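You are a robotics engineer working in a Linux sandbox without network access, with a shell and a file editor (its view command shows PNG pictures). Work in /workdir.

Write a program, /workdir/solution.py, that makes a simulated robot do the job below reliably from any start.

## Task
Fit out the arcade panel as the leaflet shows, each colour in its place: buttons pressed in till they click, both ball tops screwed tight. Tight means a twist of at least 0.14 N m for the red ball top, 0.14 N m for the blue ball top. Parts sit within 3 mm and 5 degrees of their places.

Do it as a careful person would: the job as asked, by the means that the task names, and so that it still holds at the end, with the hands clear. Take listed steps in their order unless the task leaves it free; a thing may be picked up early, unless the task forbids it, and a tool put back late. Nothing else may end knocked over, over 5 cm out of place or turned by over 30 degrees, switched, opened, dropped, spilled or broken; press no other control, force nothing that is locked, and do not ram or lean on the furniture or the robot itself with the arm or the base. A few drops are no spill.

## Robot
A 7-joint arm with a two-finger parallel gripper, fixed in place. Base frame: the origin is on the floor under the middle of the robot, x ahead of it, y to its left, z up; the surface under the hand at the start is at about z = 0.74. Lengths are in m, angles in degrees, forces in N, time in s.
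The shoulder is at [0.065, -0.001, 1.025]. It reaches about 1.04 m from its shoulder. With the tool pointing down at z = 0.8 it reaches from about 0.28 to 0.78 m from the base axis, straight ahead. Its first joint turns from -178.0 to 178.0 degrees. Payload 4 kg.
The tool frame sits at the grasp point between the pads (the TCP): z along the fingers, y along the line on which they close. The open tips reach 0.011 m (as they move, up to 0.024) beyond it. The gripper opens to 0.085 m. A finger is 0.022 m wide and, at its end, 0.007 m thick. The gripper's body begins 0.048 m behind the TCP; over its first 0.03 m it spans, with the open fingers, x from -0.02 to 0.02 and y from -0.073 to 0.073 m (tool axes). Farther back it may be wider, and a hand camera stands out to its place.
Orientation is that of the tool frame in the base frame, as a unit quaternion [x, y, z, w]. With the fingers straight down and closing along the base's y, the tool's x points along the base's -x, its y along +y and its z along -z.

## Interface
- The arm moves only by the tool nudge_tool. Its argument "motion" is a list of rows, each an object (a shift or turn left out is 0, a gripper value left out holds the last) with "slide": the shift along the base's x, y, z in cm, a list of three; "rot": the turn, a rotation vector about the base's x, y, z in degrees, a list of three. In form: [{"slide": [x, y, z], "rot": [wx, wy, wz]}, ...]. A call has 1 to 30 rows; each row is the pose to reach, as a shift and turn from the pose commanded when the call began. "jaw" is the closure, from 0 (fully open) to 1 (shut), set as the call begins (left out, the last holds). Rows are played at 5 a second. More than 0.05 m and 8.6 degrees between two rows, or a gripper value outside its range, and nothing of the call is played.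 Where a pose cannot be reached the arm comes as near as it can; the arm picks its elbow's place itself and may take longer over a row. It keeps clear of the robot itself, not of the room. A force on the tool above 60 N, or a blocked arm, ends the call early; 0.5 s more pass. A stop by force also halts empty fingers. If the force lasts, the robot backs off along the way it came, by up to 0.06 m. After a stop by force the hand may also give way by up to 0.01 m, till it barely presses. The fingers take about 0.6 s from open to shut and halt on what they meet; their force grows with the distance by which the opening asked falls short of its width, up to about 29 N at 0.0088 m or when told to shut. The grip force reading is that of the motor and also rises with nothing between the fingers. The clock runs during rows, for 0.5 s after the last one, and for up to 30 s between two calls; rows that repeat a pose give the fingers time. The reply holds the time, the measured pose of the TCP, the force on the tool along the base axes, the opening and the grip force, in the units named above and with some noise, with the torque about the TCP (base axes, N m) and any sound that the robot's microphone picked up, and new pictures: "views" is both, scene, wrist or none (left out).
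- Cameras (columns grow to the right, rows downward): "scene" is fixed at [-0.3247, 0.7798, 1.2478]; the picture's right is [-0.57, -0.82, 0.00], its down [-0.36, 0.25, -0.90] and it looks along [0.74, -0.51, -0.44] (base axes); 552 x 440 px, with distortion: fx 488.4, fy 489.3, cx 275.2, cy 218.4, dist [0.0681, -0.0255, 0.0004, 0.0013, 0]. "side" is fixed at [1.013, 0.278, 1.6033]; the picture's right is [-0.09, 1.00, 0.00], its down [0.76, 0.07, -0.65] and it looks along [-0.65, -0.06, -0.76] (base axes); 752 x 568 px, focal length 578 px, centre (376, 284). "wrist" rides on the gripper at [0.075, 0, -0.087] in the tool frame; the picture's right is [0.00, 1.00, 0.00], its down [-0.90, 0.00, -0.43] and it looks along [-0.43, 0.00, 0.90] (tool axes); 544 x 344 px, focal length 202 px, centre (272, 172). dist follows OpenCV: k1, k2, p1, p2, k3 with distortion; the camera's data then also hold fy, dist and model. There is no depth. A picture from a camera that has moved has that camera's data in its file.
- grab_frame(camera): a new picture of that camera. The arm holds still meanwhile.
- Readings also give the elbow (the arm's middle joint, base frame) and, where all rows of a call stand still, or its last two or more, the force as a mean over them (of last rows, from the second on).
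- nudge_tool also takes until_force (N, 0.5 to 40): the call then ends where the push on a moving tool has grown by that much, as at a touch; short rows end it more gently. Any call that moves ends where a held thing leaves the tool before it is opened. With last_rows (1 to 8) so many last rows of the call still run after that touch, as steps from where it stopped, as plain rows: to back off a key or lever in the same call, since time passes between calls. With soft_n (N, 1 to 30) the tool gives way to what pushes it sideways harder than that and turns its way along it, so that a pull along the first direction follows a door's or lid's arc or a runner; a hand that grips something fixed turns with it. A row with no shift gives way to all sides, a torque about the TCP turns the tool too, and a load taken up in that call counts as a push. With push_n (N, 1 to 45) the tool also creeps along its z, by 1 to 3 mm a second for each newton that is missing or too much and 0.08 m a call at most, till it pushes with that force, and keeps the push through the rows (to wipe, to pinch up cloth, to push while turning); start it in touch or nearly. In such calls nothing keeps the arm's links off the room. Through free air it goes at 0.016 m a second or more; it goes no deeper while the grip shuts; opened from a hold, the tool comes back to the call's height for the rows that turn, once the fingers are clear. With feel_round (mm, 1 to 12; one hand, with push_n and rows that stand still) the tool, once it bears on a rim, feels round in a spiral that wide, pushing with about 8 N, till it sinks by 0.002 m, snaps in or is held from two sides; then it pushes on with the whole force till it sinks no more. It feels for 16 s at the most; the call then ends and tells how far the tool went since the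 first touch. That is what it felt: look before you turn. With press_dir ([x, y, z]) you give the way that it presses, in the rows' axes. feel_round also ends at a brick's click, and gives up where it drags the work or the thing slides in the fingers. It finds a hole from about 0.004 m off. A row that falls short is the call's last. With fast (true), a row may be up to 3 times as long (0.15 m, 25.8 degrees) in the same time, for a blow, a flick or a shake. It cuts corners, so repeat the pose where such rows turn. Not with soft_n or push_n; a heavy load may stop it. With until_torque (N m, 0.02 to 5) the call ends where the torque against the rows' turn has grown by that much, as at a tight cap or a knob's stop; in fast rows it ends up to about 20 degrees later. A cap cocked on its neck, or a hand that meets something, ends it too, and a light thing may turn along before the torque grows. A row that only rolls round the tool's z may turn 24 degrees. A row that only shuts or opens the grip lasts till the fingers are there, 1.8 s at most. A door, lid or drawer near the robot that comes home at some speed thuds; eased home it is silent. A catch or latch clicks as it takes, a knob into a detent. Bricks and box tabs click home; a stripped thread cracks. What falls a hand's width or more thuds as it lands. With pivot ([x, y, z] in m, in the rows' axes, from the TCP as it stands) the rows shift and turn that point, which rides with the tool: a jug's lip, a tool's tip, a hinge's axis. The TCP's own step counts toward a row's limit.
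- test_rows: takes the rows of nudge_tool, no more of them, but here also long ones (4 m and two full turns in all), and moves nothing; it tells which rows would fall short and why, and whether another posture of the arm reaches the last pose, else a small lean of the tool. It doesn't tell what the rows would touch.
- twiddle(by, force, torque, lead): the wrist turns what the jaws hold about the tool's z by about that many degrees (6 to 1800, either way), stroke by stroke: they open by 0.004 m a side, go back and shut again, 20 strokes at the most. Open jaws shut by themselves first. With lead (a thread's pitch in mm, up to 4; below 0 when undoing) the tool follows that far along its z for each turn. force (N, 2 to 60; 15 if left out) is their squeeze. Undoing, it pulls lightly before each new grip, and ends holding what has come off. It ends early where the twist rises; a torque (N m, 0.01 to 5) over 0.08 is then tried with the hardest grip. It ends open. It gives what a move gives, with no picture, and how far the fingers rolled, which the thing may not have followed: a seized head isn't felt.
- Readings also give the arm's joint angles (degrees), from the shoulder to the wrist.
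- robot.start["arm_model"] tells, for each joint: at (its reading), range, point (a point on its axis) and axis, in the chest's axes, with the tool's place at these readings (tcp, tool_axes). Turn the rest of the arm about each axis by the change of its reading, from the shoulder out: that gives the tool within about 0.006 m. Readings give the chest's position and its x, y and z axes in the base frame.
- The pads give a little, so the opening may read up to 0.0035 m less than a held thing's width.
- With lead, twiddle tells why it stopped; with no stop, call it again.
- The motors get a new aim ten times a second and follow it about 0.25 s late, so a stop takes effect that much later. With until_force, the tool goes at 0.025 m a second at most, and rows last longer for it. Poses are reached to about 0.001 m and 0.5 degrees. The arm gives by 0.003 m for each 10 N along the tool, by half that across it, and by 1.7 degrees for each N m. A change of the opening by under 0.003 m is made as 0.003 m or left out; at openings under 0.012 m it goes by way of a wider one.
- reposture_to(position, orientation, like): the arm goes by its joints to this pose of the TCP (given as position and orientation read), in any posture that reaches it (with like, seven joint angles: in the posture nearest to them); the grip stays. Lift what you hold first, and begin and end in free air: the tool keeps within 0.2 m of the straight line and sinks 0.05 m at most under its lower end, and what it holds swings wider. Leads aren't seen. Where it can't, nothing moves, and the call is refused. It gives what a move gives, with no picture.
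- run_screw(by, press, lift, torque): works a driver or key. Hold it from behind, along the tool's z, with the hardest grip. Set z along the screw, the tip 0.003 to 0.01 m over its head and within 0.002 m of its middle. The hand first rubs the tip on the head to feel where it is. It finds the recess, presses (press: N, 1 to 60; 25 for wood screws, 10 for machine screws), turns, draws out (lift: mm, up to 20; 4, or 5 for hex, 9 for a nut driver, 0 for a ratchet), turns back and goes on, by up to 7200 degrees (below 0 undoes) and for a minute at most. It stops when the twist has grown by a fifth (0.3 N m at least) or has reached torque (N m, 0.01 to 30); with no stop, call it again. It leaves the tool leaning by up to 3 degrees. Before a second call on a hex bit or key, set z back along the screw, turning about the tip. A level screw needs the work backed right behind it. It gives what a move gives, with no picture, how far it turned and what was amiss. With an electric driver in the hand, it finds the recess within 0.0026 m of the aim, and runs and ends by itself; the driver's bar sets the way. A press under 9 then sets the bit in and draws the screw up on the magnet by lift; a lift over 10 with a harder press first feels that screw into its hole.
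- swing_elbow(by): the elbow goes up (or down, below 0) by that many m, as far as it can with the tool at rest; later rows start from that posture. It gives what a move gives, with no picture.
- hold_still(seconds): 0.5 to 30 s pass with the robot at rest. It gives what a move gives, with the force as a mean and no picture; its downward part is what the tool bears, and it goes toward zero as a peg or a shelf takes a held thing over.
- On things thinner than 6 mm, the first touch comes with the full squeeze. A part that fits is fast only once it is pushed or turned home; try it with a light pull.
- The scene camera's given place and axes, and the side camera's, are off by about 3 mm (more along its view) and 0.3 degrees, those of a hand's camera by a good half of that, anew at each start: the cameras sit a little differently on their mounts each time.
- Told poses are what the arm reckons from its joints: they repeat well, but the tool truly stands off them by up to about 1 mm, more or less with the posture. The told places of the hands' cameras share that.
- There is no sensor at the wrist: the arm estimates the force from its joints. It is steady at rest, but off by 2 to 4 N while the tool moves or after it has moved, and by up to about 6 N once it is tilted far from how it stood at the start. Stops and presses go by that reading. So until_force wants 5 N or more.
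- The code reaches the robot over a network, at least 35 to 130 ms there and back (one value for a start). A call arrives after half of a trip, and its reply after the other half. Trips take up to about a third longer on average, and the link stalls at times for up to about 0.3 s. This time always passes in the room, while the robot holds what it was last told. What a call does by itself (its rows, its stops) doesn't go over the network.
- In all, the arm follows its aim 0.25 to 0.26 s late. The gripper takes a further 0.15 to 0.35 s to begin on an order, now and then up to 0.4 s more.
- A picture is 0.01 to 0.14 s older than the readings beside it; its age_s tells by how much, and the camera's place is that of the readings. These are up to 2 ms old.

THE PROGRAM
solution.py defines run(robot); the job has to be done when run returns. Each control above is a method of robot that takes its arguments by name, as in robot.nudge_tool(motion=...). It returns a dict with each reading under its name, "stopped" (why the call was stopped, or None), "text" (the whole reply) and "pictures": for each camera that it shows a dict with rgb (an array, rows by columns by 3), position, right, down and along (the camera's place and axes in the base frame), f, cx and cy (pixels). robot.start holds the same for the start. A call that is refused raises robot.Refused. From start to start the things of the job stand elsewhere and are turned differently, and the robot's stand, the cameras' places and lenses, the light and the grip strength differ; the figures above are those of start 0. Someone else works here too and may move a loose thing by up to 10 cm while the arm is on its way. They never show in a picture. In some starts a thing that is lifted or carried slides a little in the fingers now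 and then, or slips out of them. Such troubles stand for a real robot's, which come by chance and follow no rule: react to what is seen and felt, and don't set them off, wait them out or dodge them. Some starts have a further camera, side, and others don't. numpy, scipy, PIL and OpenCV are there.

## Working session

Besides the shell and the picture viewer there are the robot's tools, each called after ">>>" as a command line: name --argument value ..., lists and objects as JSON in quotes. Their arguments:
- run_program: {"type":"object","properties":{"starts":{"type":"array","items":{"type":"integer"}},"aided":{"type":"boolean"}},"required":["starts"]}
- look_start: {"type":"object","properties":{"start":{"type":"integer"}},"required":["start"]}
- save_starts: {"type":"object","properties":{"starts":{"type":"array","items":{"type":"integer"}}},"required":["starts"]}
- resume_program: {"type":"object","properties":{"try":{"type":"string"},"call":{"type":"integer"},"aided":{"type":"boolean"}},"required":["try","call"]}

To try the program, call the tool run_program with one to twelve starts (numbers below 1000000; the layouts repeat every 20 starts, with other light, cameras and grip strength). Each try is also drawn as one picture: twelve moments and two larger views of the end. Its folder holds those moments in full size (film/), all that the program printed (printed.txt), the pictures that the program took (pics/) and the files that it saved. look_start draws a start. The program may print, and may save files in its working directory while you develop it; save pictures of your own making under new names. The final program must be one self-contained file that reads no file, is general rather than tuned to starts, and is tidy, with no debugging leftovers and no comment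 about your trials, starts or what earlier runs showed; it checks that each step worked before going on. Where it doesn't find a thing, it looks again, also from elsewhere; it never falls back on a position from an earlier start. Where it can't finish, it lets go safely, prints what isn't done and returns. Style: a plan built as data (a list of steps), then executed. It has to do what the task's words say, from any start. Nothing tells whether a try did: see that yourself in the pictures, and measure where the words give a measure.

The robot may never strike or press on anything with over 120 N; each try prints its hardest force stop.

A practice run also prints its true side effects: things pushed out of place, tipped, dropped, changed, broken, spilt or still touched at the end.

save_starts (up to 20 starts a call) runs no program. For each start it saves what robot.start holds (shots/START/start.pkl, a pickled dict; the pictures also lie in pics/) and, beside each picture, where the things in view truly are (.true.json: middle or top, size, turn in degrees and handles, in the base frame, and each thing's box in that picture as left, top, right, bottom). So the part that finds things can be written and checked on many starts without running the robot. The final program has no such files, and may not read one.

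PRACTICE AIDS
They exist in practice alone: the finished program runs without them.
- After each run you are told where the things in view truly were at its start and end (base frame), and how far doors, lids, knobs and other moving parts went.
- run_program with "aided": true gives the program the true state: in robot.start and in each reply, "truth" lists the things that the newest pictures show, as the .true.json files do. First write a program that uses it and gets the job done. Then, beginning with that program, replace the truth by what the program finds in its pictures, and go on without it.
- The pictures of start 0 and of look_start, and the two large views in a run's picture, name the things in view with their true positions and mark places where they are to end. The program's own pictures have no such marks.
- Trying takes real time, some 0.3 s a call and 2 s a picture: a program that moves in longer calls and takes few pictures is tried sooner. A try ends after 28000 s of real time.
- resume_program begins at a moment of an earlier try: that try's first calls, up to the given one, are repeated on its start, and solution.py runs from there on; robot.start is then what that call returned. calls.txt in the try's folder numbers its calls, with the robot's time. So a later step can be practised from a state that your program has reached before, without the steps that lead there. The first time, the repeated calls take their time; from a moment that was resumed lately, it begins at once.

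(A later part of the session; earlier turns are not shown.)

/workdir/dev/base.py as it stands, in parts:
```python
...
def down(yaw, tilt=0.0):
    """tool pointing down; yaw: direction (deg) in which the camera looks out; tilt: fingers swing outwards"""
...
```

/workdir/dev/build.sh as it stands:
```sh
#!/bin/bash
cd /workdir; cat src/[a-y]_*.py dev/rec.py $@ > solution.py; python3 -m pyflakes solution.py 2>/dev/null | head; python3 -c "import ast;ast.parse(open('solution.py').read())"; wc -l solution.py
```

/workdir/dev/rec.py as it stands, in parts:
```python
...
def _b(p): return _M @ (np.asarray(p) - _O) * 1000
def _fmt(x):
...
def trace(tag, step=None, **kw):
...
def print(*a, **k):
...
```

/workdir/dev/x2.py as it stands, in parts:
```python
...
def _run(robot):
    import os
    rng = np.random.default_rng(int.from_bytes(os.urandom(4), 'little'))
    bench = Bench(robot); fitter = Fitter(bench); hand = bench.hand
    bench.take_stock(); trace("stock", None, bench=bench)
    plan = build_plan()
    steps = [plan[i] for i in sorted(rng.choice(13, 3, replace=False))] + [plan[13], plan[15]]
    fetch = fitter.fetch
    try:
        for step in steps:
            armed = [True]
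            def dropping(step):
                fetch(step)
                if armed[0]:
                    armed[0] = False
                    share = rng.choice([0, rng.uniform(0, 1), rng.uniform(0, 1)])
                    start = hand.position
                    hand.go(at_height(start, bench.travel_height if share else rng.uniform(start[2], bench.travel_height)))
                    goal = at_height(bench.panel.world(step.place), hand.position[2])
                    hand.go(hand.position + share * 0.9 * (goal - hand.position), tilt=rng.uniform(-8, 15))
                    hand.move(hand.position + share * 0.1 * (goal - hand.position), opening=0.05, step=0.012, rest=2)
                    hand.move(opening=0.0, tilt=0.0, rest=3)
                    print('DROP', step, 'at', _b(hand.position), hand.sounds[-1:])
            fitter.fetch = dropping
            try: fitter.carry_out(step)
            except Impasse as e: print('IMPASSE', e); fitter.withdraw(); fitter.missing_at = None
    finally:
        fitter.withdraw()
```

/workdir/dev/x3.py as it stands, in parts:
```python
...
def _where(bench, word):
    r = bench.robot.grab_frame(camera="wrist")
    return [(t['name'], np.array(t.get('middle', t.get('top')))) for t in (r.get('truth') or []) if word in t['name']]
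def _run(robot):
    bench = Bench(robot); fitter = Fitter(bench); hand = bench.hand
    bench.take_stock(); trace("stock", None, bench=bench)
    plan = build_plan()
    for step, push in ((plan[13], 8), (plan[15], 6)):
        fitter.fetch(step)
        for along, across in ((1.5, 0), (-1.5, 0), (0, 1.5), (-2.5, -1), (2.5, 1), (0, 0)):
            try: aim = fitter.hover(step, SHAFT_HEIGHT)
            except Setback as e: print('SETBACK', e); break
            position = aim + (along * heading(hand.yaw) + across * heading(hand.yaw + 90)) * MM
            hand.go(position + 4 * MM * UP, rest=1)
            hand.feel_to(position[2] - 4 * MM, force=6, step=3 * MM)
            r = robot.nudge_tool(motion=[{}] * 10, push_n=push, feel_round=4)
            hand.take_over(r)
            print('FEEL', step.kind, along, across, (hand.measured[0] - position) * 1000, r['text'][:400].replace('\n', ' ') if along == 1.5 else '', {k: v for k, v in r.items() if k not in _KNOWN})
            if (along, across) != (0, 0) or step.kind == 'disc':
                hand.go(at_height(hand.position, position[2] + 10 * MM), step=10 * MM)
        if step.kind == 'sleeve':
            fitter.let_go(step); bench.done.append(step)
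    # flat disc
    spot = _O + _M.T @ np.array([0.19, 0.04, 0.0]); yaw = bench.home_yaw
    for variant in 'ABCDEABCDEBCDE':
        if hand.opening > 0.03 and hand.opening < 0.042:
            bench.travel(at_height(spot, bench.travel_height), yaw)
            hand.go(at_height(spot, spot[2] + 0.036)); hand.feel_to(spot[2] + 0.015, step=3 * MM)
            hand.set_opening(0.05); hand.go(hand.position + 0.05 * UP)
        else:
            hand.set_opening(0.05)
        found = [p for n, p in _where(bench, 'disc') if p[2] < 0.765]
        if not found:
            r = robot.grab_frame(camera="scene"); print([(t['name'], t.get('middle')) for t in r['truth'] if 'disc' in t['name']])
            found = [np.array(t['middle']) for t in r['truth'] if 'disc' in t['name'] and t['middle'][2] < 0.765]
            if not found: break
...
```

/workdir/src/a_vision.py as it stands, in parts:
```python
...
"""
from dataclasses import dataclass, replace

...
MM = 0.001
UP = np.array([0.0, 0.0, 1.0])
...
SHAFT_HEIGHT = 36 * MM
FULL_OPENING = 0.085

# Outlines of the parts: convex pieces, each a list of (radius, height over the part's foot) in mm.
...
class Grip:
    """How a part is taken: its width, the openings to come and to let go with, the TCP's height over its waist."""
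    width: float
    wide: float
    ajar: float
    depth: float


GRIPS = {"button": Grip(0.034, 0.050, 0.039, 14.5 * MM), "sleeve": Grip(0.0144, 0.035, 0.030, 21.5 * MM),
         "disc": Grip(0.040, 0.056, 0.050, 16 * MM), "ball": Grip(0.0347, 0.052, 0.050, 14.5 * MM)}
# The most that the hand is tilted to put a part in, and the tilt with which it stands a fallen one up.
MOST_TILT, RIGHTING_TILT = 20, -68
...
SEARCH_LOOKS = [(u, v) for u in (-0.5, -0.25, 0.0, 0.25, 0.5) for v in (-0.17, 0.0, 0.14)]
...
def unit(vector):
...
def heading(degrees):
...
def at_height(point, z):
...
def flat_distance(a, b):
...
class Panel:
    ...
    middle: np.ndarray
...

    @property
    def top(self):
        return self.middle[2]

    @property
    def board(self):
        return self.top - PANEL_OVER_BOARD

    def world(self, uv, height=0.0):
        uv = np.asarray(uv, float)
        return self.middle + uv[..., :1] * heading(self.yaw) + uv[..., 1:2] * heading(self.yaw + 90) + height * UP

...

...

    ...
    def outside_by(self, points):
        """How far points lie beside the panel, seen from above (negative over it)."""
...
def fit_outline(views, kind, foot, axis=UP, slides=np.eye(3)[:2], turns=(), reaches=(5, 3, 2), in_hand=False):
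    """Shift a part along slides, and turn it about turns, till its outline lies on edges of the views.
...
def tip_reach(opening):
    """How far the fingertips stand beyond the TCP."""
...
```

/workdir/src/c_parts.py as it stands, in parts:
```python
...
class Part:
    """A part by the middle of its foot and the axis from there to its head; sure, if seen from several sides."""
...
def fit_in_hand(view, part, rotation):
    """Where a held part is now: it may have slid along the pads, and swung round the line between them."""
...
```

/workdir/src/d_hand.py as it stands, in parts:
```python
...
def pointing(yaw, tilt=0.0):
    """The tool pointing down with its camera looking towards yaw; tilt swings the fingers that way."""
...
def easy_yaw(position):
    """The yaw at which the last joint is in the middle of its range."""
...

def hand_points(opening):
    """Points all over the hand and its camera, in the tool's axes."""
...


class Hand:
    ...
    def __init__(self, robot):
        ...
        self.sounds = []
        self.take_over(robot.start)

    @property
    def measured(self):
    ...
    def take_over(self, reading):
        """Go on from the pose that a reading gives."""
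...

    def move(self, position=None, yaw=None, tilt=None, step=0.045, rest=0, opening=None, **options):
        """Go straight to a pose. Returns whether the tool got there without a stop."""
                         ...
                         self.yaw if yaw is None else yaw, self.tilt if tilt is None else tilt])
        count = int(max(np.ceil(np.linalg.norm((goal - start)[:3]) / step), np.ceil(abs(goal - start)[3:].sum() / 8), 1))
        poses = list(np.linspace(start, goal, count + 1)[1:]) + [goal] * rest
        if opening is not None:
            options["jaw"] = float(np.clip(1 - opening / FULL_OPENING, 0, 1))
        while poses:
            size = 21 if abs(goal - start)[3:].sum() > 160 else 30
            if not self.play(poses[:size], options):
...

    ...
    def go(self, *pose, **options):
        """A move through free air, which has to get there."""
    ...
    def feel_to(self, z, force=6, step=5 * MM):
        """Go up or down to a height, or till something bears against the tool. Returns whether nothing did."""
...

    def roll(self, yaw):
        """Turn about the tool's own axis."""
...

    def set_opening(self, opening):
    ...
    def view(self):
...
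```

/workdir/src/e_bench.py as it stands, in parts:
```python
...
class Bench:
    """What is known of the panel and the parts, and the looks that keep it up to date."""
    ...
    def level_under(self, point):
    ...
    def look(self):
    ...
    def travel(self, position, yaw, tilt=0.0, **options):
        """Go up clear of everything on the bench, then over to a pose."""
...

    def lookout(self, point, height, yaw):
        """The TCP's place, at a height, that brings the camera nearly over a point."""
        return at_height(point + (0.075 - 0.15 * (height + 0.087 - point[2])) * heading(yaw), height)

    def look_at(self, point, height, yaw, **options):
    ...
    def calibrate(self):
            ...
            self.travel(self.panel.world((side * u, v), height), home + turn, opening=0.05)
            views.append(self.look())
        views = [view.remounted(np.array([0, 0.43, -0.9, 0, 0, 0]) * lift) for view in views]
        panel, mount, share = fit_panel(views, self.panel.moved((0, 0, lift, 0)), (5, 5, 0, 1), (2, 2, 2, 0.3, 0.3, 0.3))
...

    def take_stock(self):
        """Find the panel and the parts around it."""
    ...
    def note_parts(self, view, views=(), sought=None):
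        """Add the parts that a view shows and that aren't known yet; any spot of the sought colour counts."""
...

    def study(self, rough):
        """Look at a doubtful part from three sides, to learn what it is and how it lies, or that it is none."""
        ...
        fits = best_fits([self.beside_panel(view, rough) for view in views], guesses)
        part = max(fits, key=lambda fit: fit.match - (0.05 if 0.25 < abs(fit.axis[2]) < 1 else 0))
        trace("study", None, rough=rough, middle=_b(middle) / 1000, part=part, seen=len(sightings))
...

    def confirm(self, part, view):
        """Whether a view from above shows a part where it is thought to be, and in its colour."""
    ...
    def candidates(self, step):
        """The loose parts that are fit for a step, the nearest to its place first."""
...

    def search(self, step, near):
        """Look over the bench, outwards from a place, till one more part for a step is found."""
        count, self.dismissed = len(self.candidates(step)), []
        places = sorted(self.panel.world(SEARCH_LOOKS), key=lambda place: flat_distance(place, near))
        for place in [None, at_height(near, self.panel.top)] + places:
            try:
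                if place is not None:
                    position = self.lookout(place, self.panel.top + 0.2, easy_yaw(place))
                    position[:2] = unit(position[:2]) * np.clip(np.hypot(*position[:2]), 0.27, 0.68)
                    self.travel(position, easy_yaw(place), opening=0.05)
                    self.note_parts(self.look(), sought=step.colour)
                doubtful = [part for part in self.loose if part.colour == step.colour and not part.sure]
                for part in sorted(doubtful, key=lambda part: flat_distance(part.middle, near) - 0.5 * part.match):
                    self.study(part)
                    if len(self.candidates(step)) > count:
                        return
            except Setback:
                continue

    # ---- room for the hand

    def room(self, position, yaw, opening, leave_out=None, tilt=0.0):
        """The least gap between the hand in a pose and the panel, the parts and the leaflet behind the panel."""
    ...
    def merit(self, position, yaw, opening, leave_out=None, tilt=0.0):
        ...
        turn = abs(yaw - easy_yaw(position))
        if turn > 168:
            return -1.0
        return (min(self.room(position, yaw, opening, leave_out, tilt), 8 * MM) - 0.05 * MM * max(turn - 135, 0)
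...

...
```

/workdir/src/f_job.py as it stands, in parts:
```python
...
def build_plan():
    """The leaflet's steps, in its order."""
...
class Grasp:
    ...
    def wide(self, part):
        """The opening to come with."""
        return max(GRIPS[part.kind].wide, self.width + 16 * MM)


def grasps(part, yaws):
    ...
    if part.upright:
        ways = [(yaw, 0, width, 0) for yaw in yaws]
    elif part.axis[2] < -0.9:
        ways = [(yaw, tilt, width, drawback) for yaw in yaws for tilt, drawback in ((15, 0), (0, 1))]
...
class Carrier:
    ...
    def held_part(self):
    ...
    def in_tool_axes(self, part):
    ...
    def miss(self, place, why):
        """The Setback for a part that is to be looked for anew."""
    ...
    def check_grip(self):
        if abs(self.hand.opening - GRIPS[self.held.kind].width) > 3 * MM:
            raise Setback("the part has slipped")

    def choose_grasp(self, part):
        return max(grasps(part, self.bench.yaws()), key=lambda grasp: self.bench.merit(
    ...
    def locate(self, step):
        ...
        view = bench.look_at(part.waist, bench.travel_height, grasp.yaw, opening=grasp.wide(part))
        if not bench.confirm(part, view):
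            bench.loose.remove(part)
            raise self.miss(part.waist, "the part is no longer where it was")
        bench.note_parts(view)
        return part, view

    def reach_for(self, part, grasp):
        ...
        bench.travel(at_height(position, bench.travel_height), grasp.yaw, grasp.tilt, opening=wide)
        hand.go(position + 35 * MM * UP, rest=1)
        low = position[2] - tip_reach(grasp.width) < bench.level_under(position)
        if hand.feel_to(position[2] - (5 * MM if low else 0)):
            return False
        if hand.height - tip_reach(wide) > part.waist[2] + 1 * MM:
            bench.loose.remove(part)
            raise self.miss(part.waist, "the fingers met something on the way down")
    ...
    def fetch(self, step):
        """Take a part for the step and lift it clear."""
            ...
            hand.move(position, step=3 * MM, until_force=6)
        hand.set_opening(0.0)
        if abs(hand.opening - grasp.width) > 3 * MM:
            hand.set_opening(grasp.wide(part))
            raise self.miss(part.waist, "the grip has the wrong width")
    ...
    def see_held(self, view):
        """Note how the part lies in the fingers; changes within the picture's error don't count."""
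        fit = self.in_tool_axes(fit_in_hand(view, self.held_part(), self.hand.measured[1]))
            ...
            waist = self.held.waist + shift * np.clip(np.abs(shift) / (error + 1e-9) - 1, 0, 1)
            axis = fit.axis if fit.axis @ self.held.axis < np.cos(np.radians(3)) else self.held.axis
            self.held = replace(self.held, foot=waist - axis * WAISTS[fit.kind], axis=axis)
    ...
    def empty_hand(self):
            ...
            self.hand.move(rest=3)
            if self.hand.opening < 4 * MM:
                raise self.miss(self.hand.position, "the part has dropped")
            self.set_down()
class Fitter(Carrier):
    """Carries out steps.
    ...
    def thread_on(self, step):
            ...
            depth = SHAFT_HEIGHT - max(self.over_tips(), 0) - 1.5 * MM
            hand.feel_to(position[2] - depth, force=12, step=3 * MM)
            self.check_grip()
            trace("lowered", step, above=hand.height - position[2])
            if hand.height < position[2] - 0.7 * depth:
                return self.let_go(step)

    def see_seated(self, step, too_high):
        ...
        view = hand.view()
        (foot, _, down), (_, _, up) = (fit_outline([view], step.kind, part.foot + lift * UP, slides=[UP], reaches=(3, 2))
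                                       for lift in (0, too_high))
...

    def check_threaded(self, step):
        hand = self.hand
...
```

```bash
cd /workdir; python3 - <<'E'
s=open('dev/x3.py').read()
a=s.index("    for step, push in"); b=s.index("    # flat disc")
s=s[:a]+"    fitter.fetch(plan[16])\n"+s[b:]
s=s.replace("t.get('middle', t.get('top'))","t['centre']").replace("t.get('middle')","t['centre']").replace("t['middle']","t['centre']")
open('dev/x4.py','w').write(s)
E
dev/build.sh dev/x4.py
```

```text
1534 solution.py
```

>>> run_program --starts '[37]' --aided true

```text
start 37: the program crashed; ended at 104 s after 67 calls; force stops 0; side effects: none; picture: runs/015_start37/film.png
truly, at the start (base frame, m): shaft sleeve middle [0.275, 0.316, 0.778], turned 45.0 degrees; dust disc middle [0.228, 0.362, 0.774], turned 45.0 degrees; shaft sleeve middle [0.401, 0.19, 0.778], turned 45.0 degrees; dust disc middle [0.447, 0.143, 0.774], turned 45.0 degrees; red arcade button middle [0.65, 0.141, 0.771], turned 45.0 degrees; yellow arcade button middle [0.551, 0.042, 0.771], turned 45.0 degrees; green arcade button middle [0.601, -0.008, 0.771], turned 45.0 degrees; blue arcade button middle [0.338, 0.253, 0.771], turned 45.0 degrees; white arcade button middle [0.65, 0.042, 0.771], turned 45.0 degrees; purple arcade button middle [0.078, 0.516, 0.771], turned 45.0 degrees; green arcade button middle [0.177, 0.615, 0.771], turned 45.0 degrees; white arcade button middle [0.177, 0.516, 0.771], turned 45.0 degrees; red arcade button middle [0.127, 0.565, 0.771], turned 45.0 degrees; yellow arcade button middle [0.127, 0.466, 0.771], turned 45.0 degrees; purple arcade button middle [0.7, 0.091, 0.771], turned 45.0 degrees; blue arcade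 button middle [0.601, 0.091, 0.771], turned 45.0 degrees
truly, at the end (base frame, m): shaft sleeve middle [0.275, 0.316, 0.778], turned 45.0 degrees; dust disc middle [0.228, 0.362, 0.774], turned 45.0 degrees; shaft sleeve middle [0.401, 0.19, 0.778], turned 45.0 degrees; dust disc middle [0.466, 0.174, 0.758], turned 142.0 degrees; red arcade button middle [0.65, 0.141, 0.771], turned 45.0 degrees; yellow arcade button middle [0.551, 0.042, 0.771], turned 45.0 degrees; green arcade button middle [0.601, -0.008, 0.771], turned 45.0 degrees; blue arcade button middle [0.338, 0.253, 0.771], turned 45.0 degrees; white arcade button middle [0.65, 0.042, 0.771], turned 45.0 degrees; purple arcade button middle [0.078, 0.516, 0.771], turned 45.0 degrees; green arcade button middle [0.177, 0.615, 0.771], turned 45.0 degrees; white arcade button middle [0.177, 0.516, 0.771], turned 45.0 degrees; red arcade button middle [0.127, 0.565, 0.771], turned 45.0 degrees; yellow arcade button middle [0.127, 0.466, 0.771], turned 45.0 degrees; purple arcade button middle [0.7, 0.091, 0.771], turned 45.0 degrees; blue arcade button middle [0.601, 0.091, 0.771], turned 45.0 degrees
GRIP A [190.2  38.9   1. ] touch 19.7 shut 22.9 openings 0.0399 0.0399 0.0399 <black disc [-0.3  0.8 23.3] ax[  -1    0 -100] m0.63 >
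GRIP B [190.2  40.3   1. ] touch 21.4 shut 23.0 openings 0.0399 0.0399 0.0399 <black disc [-0.6  0.8 23.1] ax[   0    0 -100] m0.59 >
wall 117 cpu 13
Traceback (most recent call last):
  File "solution.py", line 1492, in run
    try: _run(_Rec(robot))
         ~~~~^^^^^^^^^^^^^
  File "solution.py", line 1511, in _run
    hand.go(at_height(spot, spot[2] + 0.036)); hand.feel_to(spot[2] + 0.015, step=3 * MM)
    ~~~~~~~^^^^^^^^^^^^^^^^^^^^^^^^^^^^^^^^^^
  File "solution.py", line 728, in go
    raise self.setback()
<run_path>.Setback: a move ended early (stopped in row 3: the held thing left the tool)
```

```bash
cd /workdir; grep -E "^P" runs/015_start37/log.txt | cut -c1-230
```

```text
P GRIP A [190.2  38.9   1. ] touch 19.7 shut 22.9 openings 0.0399 0.0399 0.0399 <black disc [-0.3  0.8 23.3] ax[  -1    0 -100] m0.63 >
P GRIP B [190.2  40.3   1. ] touch 21.4 shut 23.0 openings 0.0399 0.0399 0.0399 <black disc [-0.6  0.8 23.1] ax[   0    0 -100] m0.59 >
```

```bash
cd /workdir; cat > dev/x4.py <<'E'

# experiment: grips of a flat disc
def _discs(robot):
    out = []
    for cam in ('wrist', 'scene', 'side'):
        try: r = robot.grab_frame(camera=cam)
        except robot.Refused: continue
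        out = [np.array(t['centre']) for t in (r.get('truth') or []) if 'disc' in t['name'] and t['centre'][2] < 0.765]
        if out: break
    return out
def _run(robot):
    bench = Bench(robot); fitter = Fitter(bench); hand = bench.hand
    bench.take_stock(); trace("stock", None, bench=bench)
    plan = build_plan()
    fitter.fetch(plan[16])
    spot = _O + _M.T @ np.array([0.2, -0.055, 0.0]); yaw = bench.home_yaw
    for tilt, extra, shut in [(0, 0, .037), (20, 0, 0), (20, 0, .037), (0, 3, 0), (0, 3, .037), (0, 0, .0385), (0, 0, 0), (35, 0, 0)] * 2:
        if 0.03 < hand.opening < 0.042:
            hand.move(at_height(spot, 0.83), yaw, step=0.02)
            hand.move(at_height(spot, spot[2] + 0.036), step=0.02); hand.move(at_height(spot, spot[2] + 0.015), step=3 * MM, until_force=6)
        hand.set_opening(0.05); hand.move(at_height(hand.position, 0.86))
        found = _discs(robot)
        if not found: print('LOST'); break
        at = found[0]; wide = 0.046
        position = at - pointing(yaw, tilt).apply([0, 0, 0.0215])
        if tilt: position = at - pointing(yaw, tilt).apply([-0.008, 0, 0.0205])
        hand.go(at_height(position, 0.86), yaw, tilt, opening=wide); hand.go(position + 0.012 * UP, rest=1)
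        hand.feel_to(position[2] - 0.008, step=3 * MM); touch = hand.height
        if extra: hand.move(at_height(hand.position, hand.height - extra * MM))
        hand.set_opening(shut); o = [hand.opening]; h1 = hand.height; gf = hand.reading['grasp_force']
        hand.move(at_height(hand.position, touch + 20 * MM), step=7 * MM); o.append(hand.opening)
        hand.move(at_height(hand.position, touch + 40 * MM), tilt=0, step=7 * MM); o.append(hand.opening)
        fit = fit_in_hand(hand.view(), Part('disc', 'black', hand.measured[0] - 0.022 * UP, UP), hand.measured[1]); fit = fitter.in_tool_axes(fit)
        n = 0
        for n in range(5):
            if not (hand.move(at_height(hand.position, touch + 130 * MM)) and hand.move(at_height(hand.position, touch + 20 * MM))) or hand.opening < 0.0385: break
        else: n = 5
        print('GRIP', tilt, extra, shut, _b(at), 'touch %.1f shut %.1f' % ((touch - .757) * 1000, (h1 - .757) * 1000), 'gf', gf, 'openings', o, 'shakes', n, hand.opening, _fmt(fit))
        if n < 5: hand.set_opening(0.05)
    fitter.held = None
E
dev/build.sh dev/x4.py
```

```text
1535 solution.py
```

>>> run_program --starts '[37]' --aided true

```text
start 37: the program crashed; ended at 183 s after 143 calls; force stops 1, the hardest at 60 N; side effects: stick disc b on the floor; arcade board is still touched; stick ball b is still touched; picture: runs/016_start37/film.png
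truly, at the start (base frame, m): shaft sleeve middle [0.275, 0.316, 0.778], turned 45.0 degrees; dust disc middle [0.228, 0.362, 0.774], turned 45.0 degrees; shaft sleeve middle [0.401, 0.19, 0.778], turned 45.0 degrees; dust disc middle [0.447, 0.143, 0.774], turned 45.0 degrees; red arcade button middle [0.65, 0.141, 0.771], turned 45.0 degrees; yellow arcade button middle [0.551, 0.042, 0.771], turned 45.0 degrees; green arcade button middle [0.601, -0.008, 0.771], turned 45.0 degrees; blue arcade button middle [0.338, 0.253, 0.771], turned 45.0 degrees; white arcade button middle [0.65, 0.042, 0.771], turned 45.0 degrees; purple arcade button middle [0.078, 0.516, 0.771], turned 45.0 degrees; green arcade button middle [0.177, 0.615, 0.771], turned 45.0 degrees; white arcade button middle [0.177, 0.516, 0.771], turned 45.0 degrees; red arcade button middle [0.127, 0.565, 0.771], turned 45.0 degrees; yellow arcade button middle [0.127, 0.466, 0.771], turned 45.0 degrees; purple arcade button middle [0.7, 0.091, 0.771], turned 45.0 degrees; blue arcade button middle [0.601, 0.091, 0.771], turned 45.0 degrees
truly, at the end (base frame, m): shaft sleeve middle [0.275, 0.316, 0.778], turned 45.0 degrees; dust disc middle [0.228, 0.362, 0.774], turned 45.0 degrees; shaft sleeve middle [0.401, 0.19, 0.778], turned 45.0 degrees; dust disc middle [0.406, 0.036, 0.001], turned -150.0 degrees; red arcade button middle [0.65, 0.141, 0.771], turned 45.0 degrees; yellow arcade button middle [0.551, 0.042, 0.771], turned 45.0 degrees; green arcade button middle [0.601, -0.008, 0.771], turned 45.0 degrees; blue arcade button middle [0.338, 0.253, 0.771], turned 45.0 degrees; white arcade button middle [0.65, 0.042, 0.771], turned 45.0 degrees; purple arcade button middle [0.078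, 0.516, 0.771], turned 45.0 degrees; green arcade button middle [0.177, 0.615, 0.771], turned 45.0 degrees; white arcade button middle [0.177, 0.516, 0.771], turned 45.0 degrees; red arcade button middle [0.127, 0.565, 0.771], turned 45.0 degrees; yellow arcade button middle [0.127, 0.466, 0.771], turned 45.0 degrees; purple arcade button middle [0.7, 0.091, 0.771], turned 45.0 degrees; blue arcade button middle [0.601, 0.091, 0.771], turned 45.0 degrees
GRIP 0 0 0.037 [200.1 -62.9 -16. ] touch 4.6 shut 5.6 gf 7.3 openings [0.0399, 0.0399, 0.0399] shakes 2 0.0374 <black disc [-1.3  0.4 23.3] ax[   1    0 -100] m0.90 >
GRIP 20 0 0 [202.2 -62.2 -16. ] touch 15.9 shut 16.0 gf 34.3 openings [0.0, 0.0, 0.0] shakes 0 0.0 <black disc [-4.9  0.3 29.4] ax[ 38   1 -93] m0.31 >
GRIP 20 0 0.037 [202.2 -62.2 -16. ] touch 12.4 shut 13.0 gf 0.2 openings [0.0374, 0.0374, 0.0374] shakes 0 0.0374 <black disc [-1.1  0.3 30. ] ax[ -10    1 -100] m0.30 >
GRIP 0 3 0 [202.2 -62.2 -16. ] touch 4.9 shut 9.4 gf 20.6 openings [0.0, 0.0, 0.0] shakes 0 0.0 <black disc [-1.8  0.4 25.4] ax[ 38   0 -92] m0.29 >
GRIP 0 3 0.037 [209.3 -60.8 -16. ] touch 4.7 shut 5.7 gf 10.6 openings [0.0392, 0.0392, 0.0392] shakes 5 0.0392 <black disc [-1.   0.8 22.4] ax[   0    0 -100] m0.91 >
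GRIP 0 0 0.0385 [201.5 -60.1 -16. ] touch 4.7 shut 5.6 gf 1.4 openings [0.0388, 0.0388, 0.0388] shakes 5 0.0388 <black disc [ 0.6  0.4 23.2] ax[   0    0 -100] m0.90 >
wall 212 cpu 12
Traceback (most recent call last):
  File "solution.py", line 1492, in run
    try: _run(_Rec(robot))
         ~~~~^^^^^^^^^^^^^
  File "solution.py", line 1522, in _run
    hand.go(at_height(position, 0.86), yaw, tilt, opening=wide); hand.go(position + 0.012 * UP, rest=1)
                                                                 ~~~~~~~^^^^^^^^^^^^^^^^^^^^^^^^^^^^^^^
  File "solution.py", line 728, in go
    raise self.setback()
<run_path>.Setback: a move ended early (stopped in row 6: the force on the tool passed its limit at 60 N (the readings are from after the stop))
```

```bash
cd /workdir; grep -E "^P" runs/016_start37/log.txt | cut -c1-230
```

```text
P GRIP 0 0 0.037 [200.1 -62.9 -16. ] touch 4.6 shut 5.6 gf 7.3 openings [0.0399, 0.0399, 0.0399] shakes 2 0.0374 <black disc [-1.3  0.4 23.3] ax[   1    0 -100] m0.90 >
P GRIP 20 0 0 [202.2 -62.2 -16. ] touch 15.9 shut 16.0 gf 34.3 openings [0.0, 0.0, 0.0] shakes 0 0.0 <black disc [-4.9  0.3 29.4] ax[ 38   1 -93] m0.31 >
P GRIP 20 0 0.037 [202.2 -62.2 -16. ] touch 12.4 shut 13.0 gf 0.2 openings [0.0374, 0.0374, 0.0374] shakes 0 0.0374 <black disc [-1.1  0.3 30. ] ax[ -10    1 -100] m0.30 >
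P GRIP 0 3 0 [202.2 -62.2 -16. ] touch 4.9 shut 9.4 gf 20.6 openings [0.0, 0.0, 0.0] shakes 0 0.0 <black disc [-1.8  0.4 25.4] ax[ 38   0 -92] m0.29 >
P GRIP 0 3 0.037 [209.3 -60.8 -16. ] touch 4.7 shut 5.7 gf 10.6 openings [0.0392, 0.0392, 0.0392] shakes 5 0.0392 <black disc [-1.   0.8 22.4] ax[   0    0 -100] m0.91 >
P GRIP 0 0 0.0385 [201.5 -60.1 -16. ] touch 4.7 shut 5.6 gf 1.4 openings [0.0388, 0.0388, 0.0388] shakes 5 0.0388 <black disc [ 0.6  0.4 23.2] ax[   0    0 -100] m0.90 >
```

```bash
cd /workdir; cp -r src dev/src_v2; python3 - <<'E'
def sub(path, old, new):
    s=open(path).read(); assert s.count(old)==1,(path,old,s.count(old)); open(path,'w').write(s.replace(old,new))
A,D,E,F='src/a_vision.py','src/d_hand.py','src/e_bench.py','src/f_job.py'
sub(A,'''"""How a part is taken: its width, the openings to come and to let go with, the TCP's height over its waist."""
    width: float
    wide: float
''','''"""How a part is taken: its width, the slack to come with, the opening to let go with, the TCP over its waist."""
    width: float
    slack: float
''')
sub(A,'''GRIPS = {"button": Grip(0.034, 0.050, 0.039, 14.5 * MM), "sleeve": Grip(0.0144, 0.035, 0.030, 21.5 * MM),
         "disc": Grip(0.040, 0.056, 0.050, 16 * MM), "ball": Grip(0.0347, 0.052, 0.050, 14.5 * MM)}
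''','''GRIPS = {"button": Grip(0.034, 0.016, 0.039, 14.5 * MM), "sleeve": Grip(0.0144, 0.020, 0.030, 21.5 * MM),
         "disc": Grip(0.040, 0.010, 0.050, 14 * MM), "ball": Grip(0.0347, 0.017, 0.050, 14.5 * MM)}
''')
sub(A,'''FULL_OPENING = 0.085
''','''
# The arm: its shoulder, the most from there to its wrist, and from the wrist to the TCP.
SHOULDER, ARM_LENGTH, HAND_LENGTH = np.array([0.065, 0.0, 1.025]), 0.712, 0.305
FULL_OPENING = 0.085
''')
# hand
sub(D,'''def hand_points(opening):''','''def overreach(position, rotation):
    """By how much a pose of the tool lies beyond the arm's reach."""
    return np.linalg.norm(position - HAND_LENGTH * rotation.apply(UP) - SHOULDER) - ARM_LENGTH


def within_reach(position):
    """The nearest place at that height to which the tool gets, pointing down."""
    outward = at_height(position - SHOULDER, 0.0)
    farthest = np.sqrt(ARM_LENGTH ** 2 - (position[2] + HAND_LENGTH - SHOULDER[2]) ** 2)
    return at_height(SHOULDER + unit(outward) * np.clip(np.linalg.norm(outward), 0.2, farthest), position[2])


def hand_points(opening):''')
sub(D,'''        self.take_over(robot.start)
''','''        self.take_over(robot.start)
        self.asked_opening = self.opening
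''')
sub(D,'''    @property
    def rotation(self):''','''    @property
    def holding(self):
        return self.opening > self.asked_opening + 1.5 * MM

    @property
    def stride(self):
        """The length of a row in free air: short while something is held lightly."""
        return 0.012 if self.holding and self.opening < self.asked_opening + 5 * MM else 0.045

    @property
    def rotation(self):''')
sub(D,"step=0.045, rest=0","step=None, rest=0")
sub(D,'''        count = int(max(np.ceil(np.linalg.norm((goal - start)[:3]) / step), np.ceil(abs(goal - start)[3:].sum() / 8), 1))
        poses = list(np.linspace(start, goal, count + 1)[1:]) + [goal] * rest
        if opening is not None:
''','''        distance, turn = np.linalg.norm((goal - start)[:3]), abs(goal - start)[3:].sum()
        count = int(np.ceil(max(distance / (step or self.stride), turn / 8, 1)))
        poses = list(np.linspace(start, goal, count + 1)[1:]) + [goal] * rest
        if opening is not None:
            self.asked_opening = opening
''')
sub(D,"size = 21 if abs(goal - start)[3:].sum() > 160 else 30","size = 21 if turn > 160 else 30")
sub(D,'''    def roll(self, yaw):''','''    def feel_round(self):
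        """Bear lightly on a rim and circle, till the held part sinks."""
        self.take_over(self.robot.nudge_tool(motion=[{}] * 10, push_n=6, feel_round=3))

    def roll(self, yaw):''')
# bench
sub(E,'''    def lookout(self, point, height, yaw):
        """The TCP's place, at a height, that brings the camera nearly over a point."""
        return at_height(point + (0.075 - 0.15 * (height + 0.087 - point[2])) * heading(yaw), height)
''','''    def lookout(self, point, height, yaw, slant=0.15):
        """The TCP's place, at a height, from which the camera sees a point at a slant."""
        return within_reach(at_height(point + (0.075 - slant * (height + 0.087 - point[2])) * heading(yaw), height))
''')
s=open(E).read()
a=s.index("    def study(self, rough):"); b=s.index("            views.append(self.look())\n            near =")
s=s[:a]+'''    def viewpoints(self, point):
        """Three poses with a clear and slanting view of a point, from as low down as there is room."""
        poses = []
        for yaw in easy_yaw(point) + np.arange(-135, 136, 45):
            for height, slant in ((self.level_under(point) + 0.075, 0.7), (self.travel_height, 0.6), (self.travel_height, 0.1)):
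                position = self.lookout(point, height, yaw, slant)
                over_edge = point - slant * (self.panel.top - point[2]) * heading(yaw)
                hidden = point[2] < self.panel.top and self.panel.outside_by(over_edge) < 0.015 < slant - 0.1
                reachable = overreach(at_height(position, self.travel_height), pointing(yaw)) < MM
                if reachable and not hidden and self.room(position, yaw, 0.05) > 3 * MM:
                    poses.append((position, yaw))
                    break
        return [poses[index] for index in sorted({0, len(poses) // 2, len(poses) - 1}) if poses]

    def study(self, rough):
        """Look at a doubtful part from three sides, to learn what it is and how it lies, or that it is none."""
        self.loose.remove(rough)
        self.dismissed.append(rough)
        views, sightings = [], []
        for position, yaw in self.viewpoints(rough.middle):
            self.travel(at_height(position, self.travel_height), yaw, opening=0.05)
            self.hand.go(position, rest=1)
'''+s[b:]
open(E,'w').write(s)
sub(E,"part = max(fits, key=lambda fit: fit.match - (0.05 if 0.25 < abs(fit.axis[2]) < 1 else 0))",
      "part = max(fits, key=lambda fit: fit.match + 0.04 * fit.upright - 0.05 * (0.25 < abs(fit.axis[2]) < 1))")
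s=open(E).read()
a=s.index("    def search(self, step, near):"); b=s.index("    # ---- room for the hand")
s=s[:a]+'''    def search(self, step, near):
        """Look over the bench, outwards from a place, till one more part for a step is found."""
        count, self.dismissed = len(self.candidates(step)), []

        def found_among(parts):
            for part in sorted(parts, key=lambda part: flat_distance(part.middle, near) - 0.5 * part.match):
                if part.colour == step.colour and len(self.candidates(step)) <= count:
                    with suppress(Setback):
                        self.study(part)
            return len(self.candidates(step)) > count

        if found_among([part for part in self.loose if not part.sure]):
            return
        for place in [near] + sorted(self.panel.world(SEARCH_LOOKS), key=lambda place: flat_distance(place, near)):
            with suppress(Setback):
                view = self.look_at(at_height(place, self.panel.top), self.panel.top + 0.2, easy_yaw(place), opening=0.05)
                self.note_parts(view, sought=step.colour)
            if found_among([part for part in self.loose if not part.sure]):
                return
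        found_among([part for part in self.loose if part.kind != step.kind])

'''+s[b:]
open(E,'w').write(s)
sub(A,"from dataclasses import","from contextlib import suppress\nfrom dataclasses import")
sub(E,"        if turn > 168:\n","        if turn > 168 or overreach(at_height(position, self.travel_height), pointing(yaw, tilt)) > 0:\n")
# job
sub(F,"return max(GRIPS[part.kind].wide, self.width + 16 * MM)","return self.width + GRIPS[part.kind].slack")
sub(F,"        ways = [(yaw, 0, width, 0) for yaw in yaws]\n","        ways = [(yaw, tilt, width, drawback) for yaw in yaws for tilt, drawback in ((0, 0), (-15, 20))]\n")
sub(F,"if abs(self.hand.opening - GRIPS[self.held.kind].width) > 3 * MM:","if not self.hand.holding or abs(self.hand.opening - GRIPS[self.held.kind].width) > 3 * MM:")
sub(F,'''        if not bench.confirm(part, view):
            bench.loose.remove(part)
            raise self.miss(part.waist, "the part is no longer where it was")
        bench.note_parts(view)
''','''        self.check_there(part, view)
        bench.note_parts(view)
''')
sub(F,'''    def choose_grasp(self, part):''','''    def check_there(self, part, view):
        if not self.bench.confirm(part, view):
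            self.bench.loose.remove(part)
            raise self.miss(part.waist, "the part is no longer where it was")

    def choose_grasp(self, part):''')
sub(F,'''        hand.go(position + 35 * MM * UP, rest=1)
''','''        hand.go(position + 35 * MM * UP, rest=1)
        self.check_there(part, bench.look())
''')
sub(F,"        if hand.height - tip_reach(wide) > part.waist[2] + 1 * MM:\n","        if hand.height - tip_reach(wide) > max(part.waist[2], bench.level_under(position)) + 1.5 * MM:\n")
sub(F,'''        hand.set_opening(0.0)
        if abs(hand.opening - grasp.width) > 3 * MM:
''','''        if grounded and part.kind == "disc":
            # Only the very tips get at a disc that lies flat, and a hard squeeze would flip it out of them.
            hand.move(hand.position - 3.5 * MM * UP)
            hand.set_opening(grasp.width - 3 * MM)
        else:
            hand.set_opening(0.0)
        if not hand.holding or abs(hand.opening - grasp.width) > 3 * MM:
''')
s=open(F).read()
a=s.index('        """Note how the part lies in the fingers;'); b=s.index("            axis = fit.axis if")
s=s[:a]+'''        """Note how the part lies in the fingers.

        A picture is vague along its line of sight, so a small shift is taken to be a slide along the fingers.
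        """
        position, rotation = self.hand.measured
        fit = self.in_tool_axes(fit_in_hand(view, self.held_part(), rotation))
        trace("C", None, view=view, held=self.held, fit=fit)
        if fit.match > 0.3:
            sight = unit(fit.waist - rotation.inv().apply(view.position - position))
            waist = fit.waist - sight * np.clip((fit.waist - self.held.waist)[0] / sight[0], -3 * MM, 3 * MM)
'''+s[b:]
open(F,'w').write(s)
sub(F,"            if self.hand.opening < 4 * MM:\n                raise self.miss(self.hand.position","            if not self.hand.holding:\n                raise self.miss(self.hand.position")
sub(F,'''            hand.feel_to(position[2] - depth, force=12, step=3 * MM)
            self.check_grip()
            trace("lowered", step, above=hand.height - position[2])
            if hand.height < position[2] - 0.7 * depth:
''','''            well_on = position[2] - 0.7 * depth
            hand.feel_to(position[2] - depth, force=7, step=2 * MM)
            trace("lowered", step, above=hand.height - position[2])
            for _ in range(2):
                if hand.height > well_on:
                    self.check_grip()
                    hand.feel_round()
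                    trace("felt", step, above=hand.height - position[2])
            if hand.height < well_on:
''')
s=open(F).read()
a=s.index("        (foot, _, down), (_, _, up)"); b=s.index("    def check_threaded")
s=s[:a]+'''        fits = [fit_outline([view], step.kind, part.foot + lift * UP, slides=[UP], reaches=(3, 2)) for lift in (0, too_high)]
        foot, _, shares = max(fits, key=lambda fit: fit[2][0])
        trace("D", step, view=view, off=foot - part.foot, down=fits[0][2][0], up=fits[1][2][0])
        return shares[0] > 0.12 and abs(foot[2] - part.foot[2]) < 4 * MM

'''+s[b:]
open(F,'w').write(s)
E
grep -h "T D" runs/013*/log.txt | grep black | awk '{print $4, $(NF-1), $NF}' | sed 's/down=//;s/up=//' | sort | awk '{printf "%s %.2f/%.2f; ", substr($1,1,1),$2,$3}'; dev/build.sh
```

```text
d 0.20/0.07; d 0.28/0.14; d 0.32/0.05; d 0.41/0.16; d 0.46/0.07; d 0.48/0.05; d 0.49/0.12; d 0.57/0.03; d 0.57/0.03; d 0.59/0.06; d 0.60/0.12; d 0.63/0.04; d 0.67/0.05; d 0.67/0.05; d 0.68/0.01; d 0.68/0.15; d 0.70/0.06; d 0.72/0.11; d 0.74/0.04; d 0.77/0.15; d 0.79/0.06; s 0.24/0.13; s 0.29/0.16; s 0.33/0.14; s 0.38/0.14; s 0.40/0.16; s 0.42/0.11; s 0.48/0.13; s 0.48/0.12; s 0.51/0.27; s 0.54/0.13; s 0.56/0.09; s 0.56/0.11; s 0.58/0.04; s 0.58/0.14; s 0.58/0.13; s 0.59/0.19; s 0.59/0.13; s 0.65/0.14; s 0.66/0.12; s 0.67/0.30; s 0.68/0.12; s 0.68/0.14; 1558 solution.py
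```

```bash
cd /workdir; python3 - <<'E'
def sub(path, old, new):
    s=open(path).read(); assert s.count(old)==1,(path,old,s.count(old)); open(path,'w').write(s.replace(old,new))
sub('src/e_bench.py',"hidden = point[2] < self.panel.top and self.panel.outside_by(over_edge) < 0.015 < slant - 0.1","hidden = slant > 0.1 and point[2] < self.panel.top and self.panel.outside_by(over_edge) < 0.015")
sub('dev/x2.py',"steps = [plan[i] for i in sorted(rng.choice(13, 3, replace=False))] + [plan[13], plan[15]]","steps = [plan[i] for i in sorted(rng.choice(13, 2, replace=False))] + plan[13:17]")
E
dev/build.sh dev/x2.py
```

```text
1592 solution.py
```

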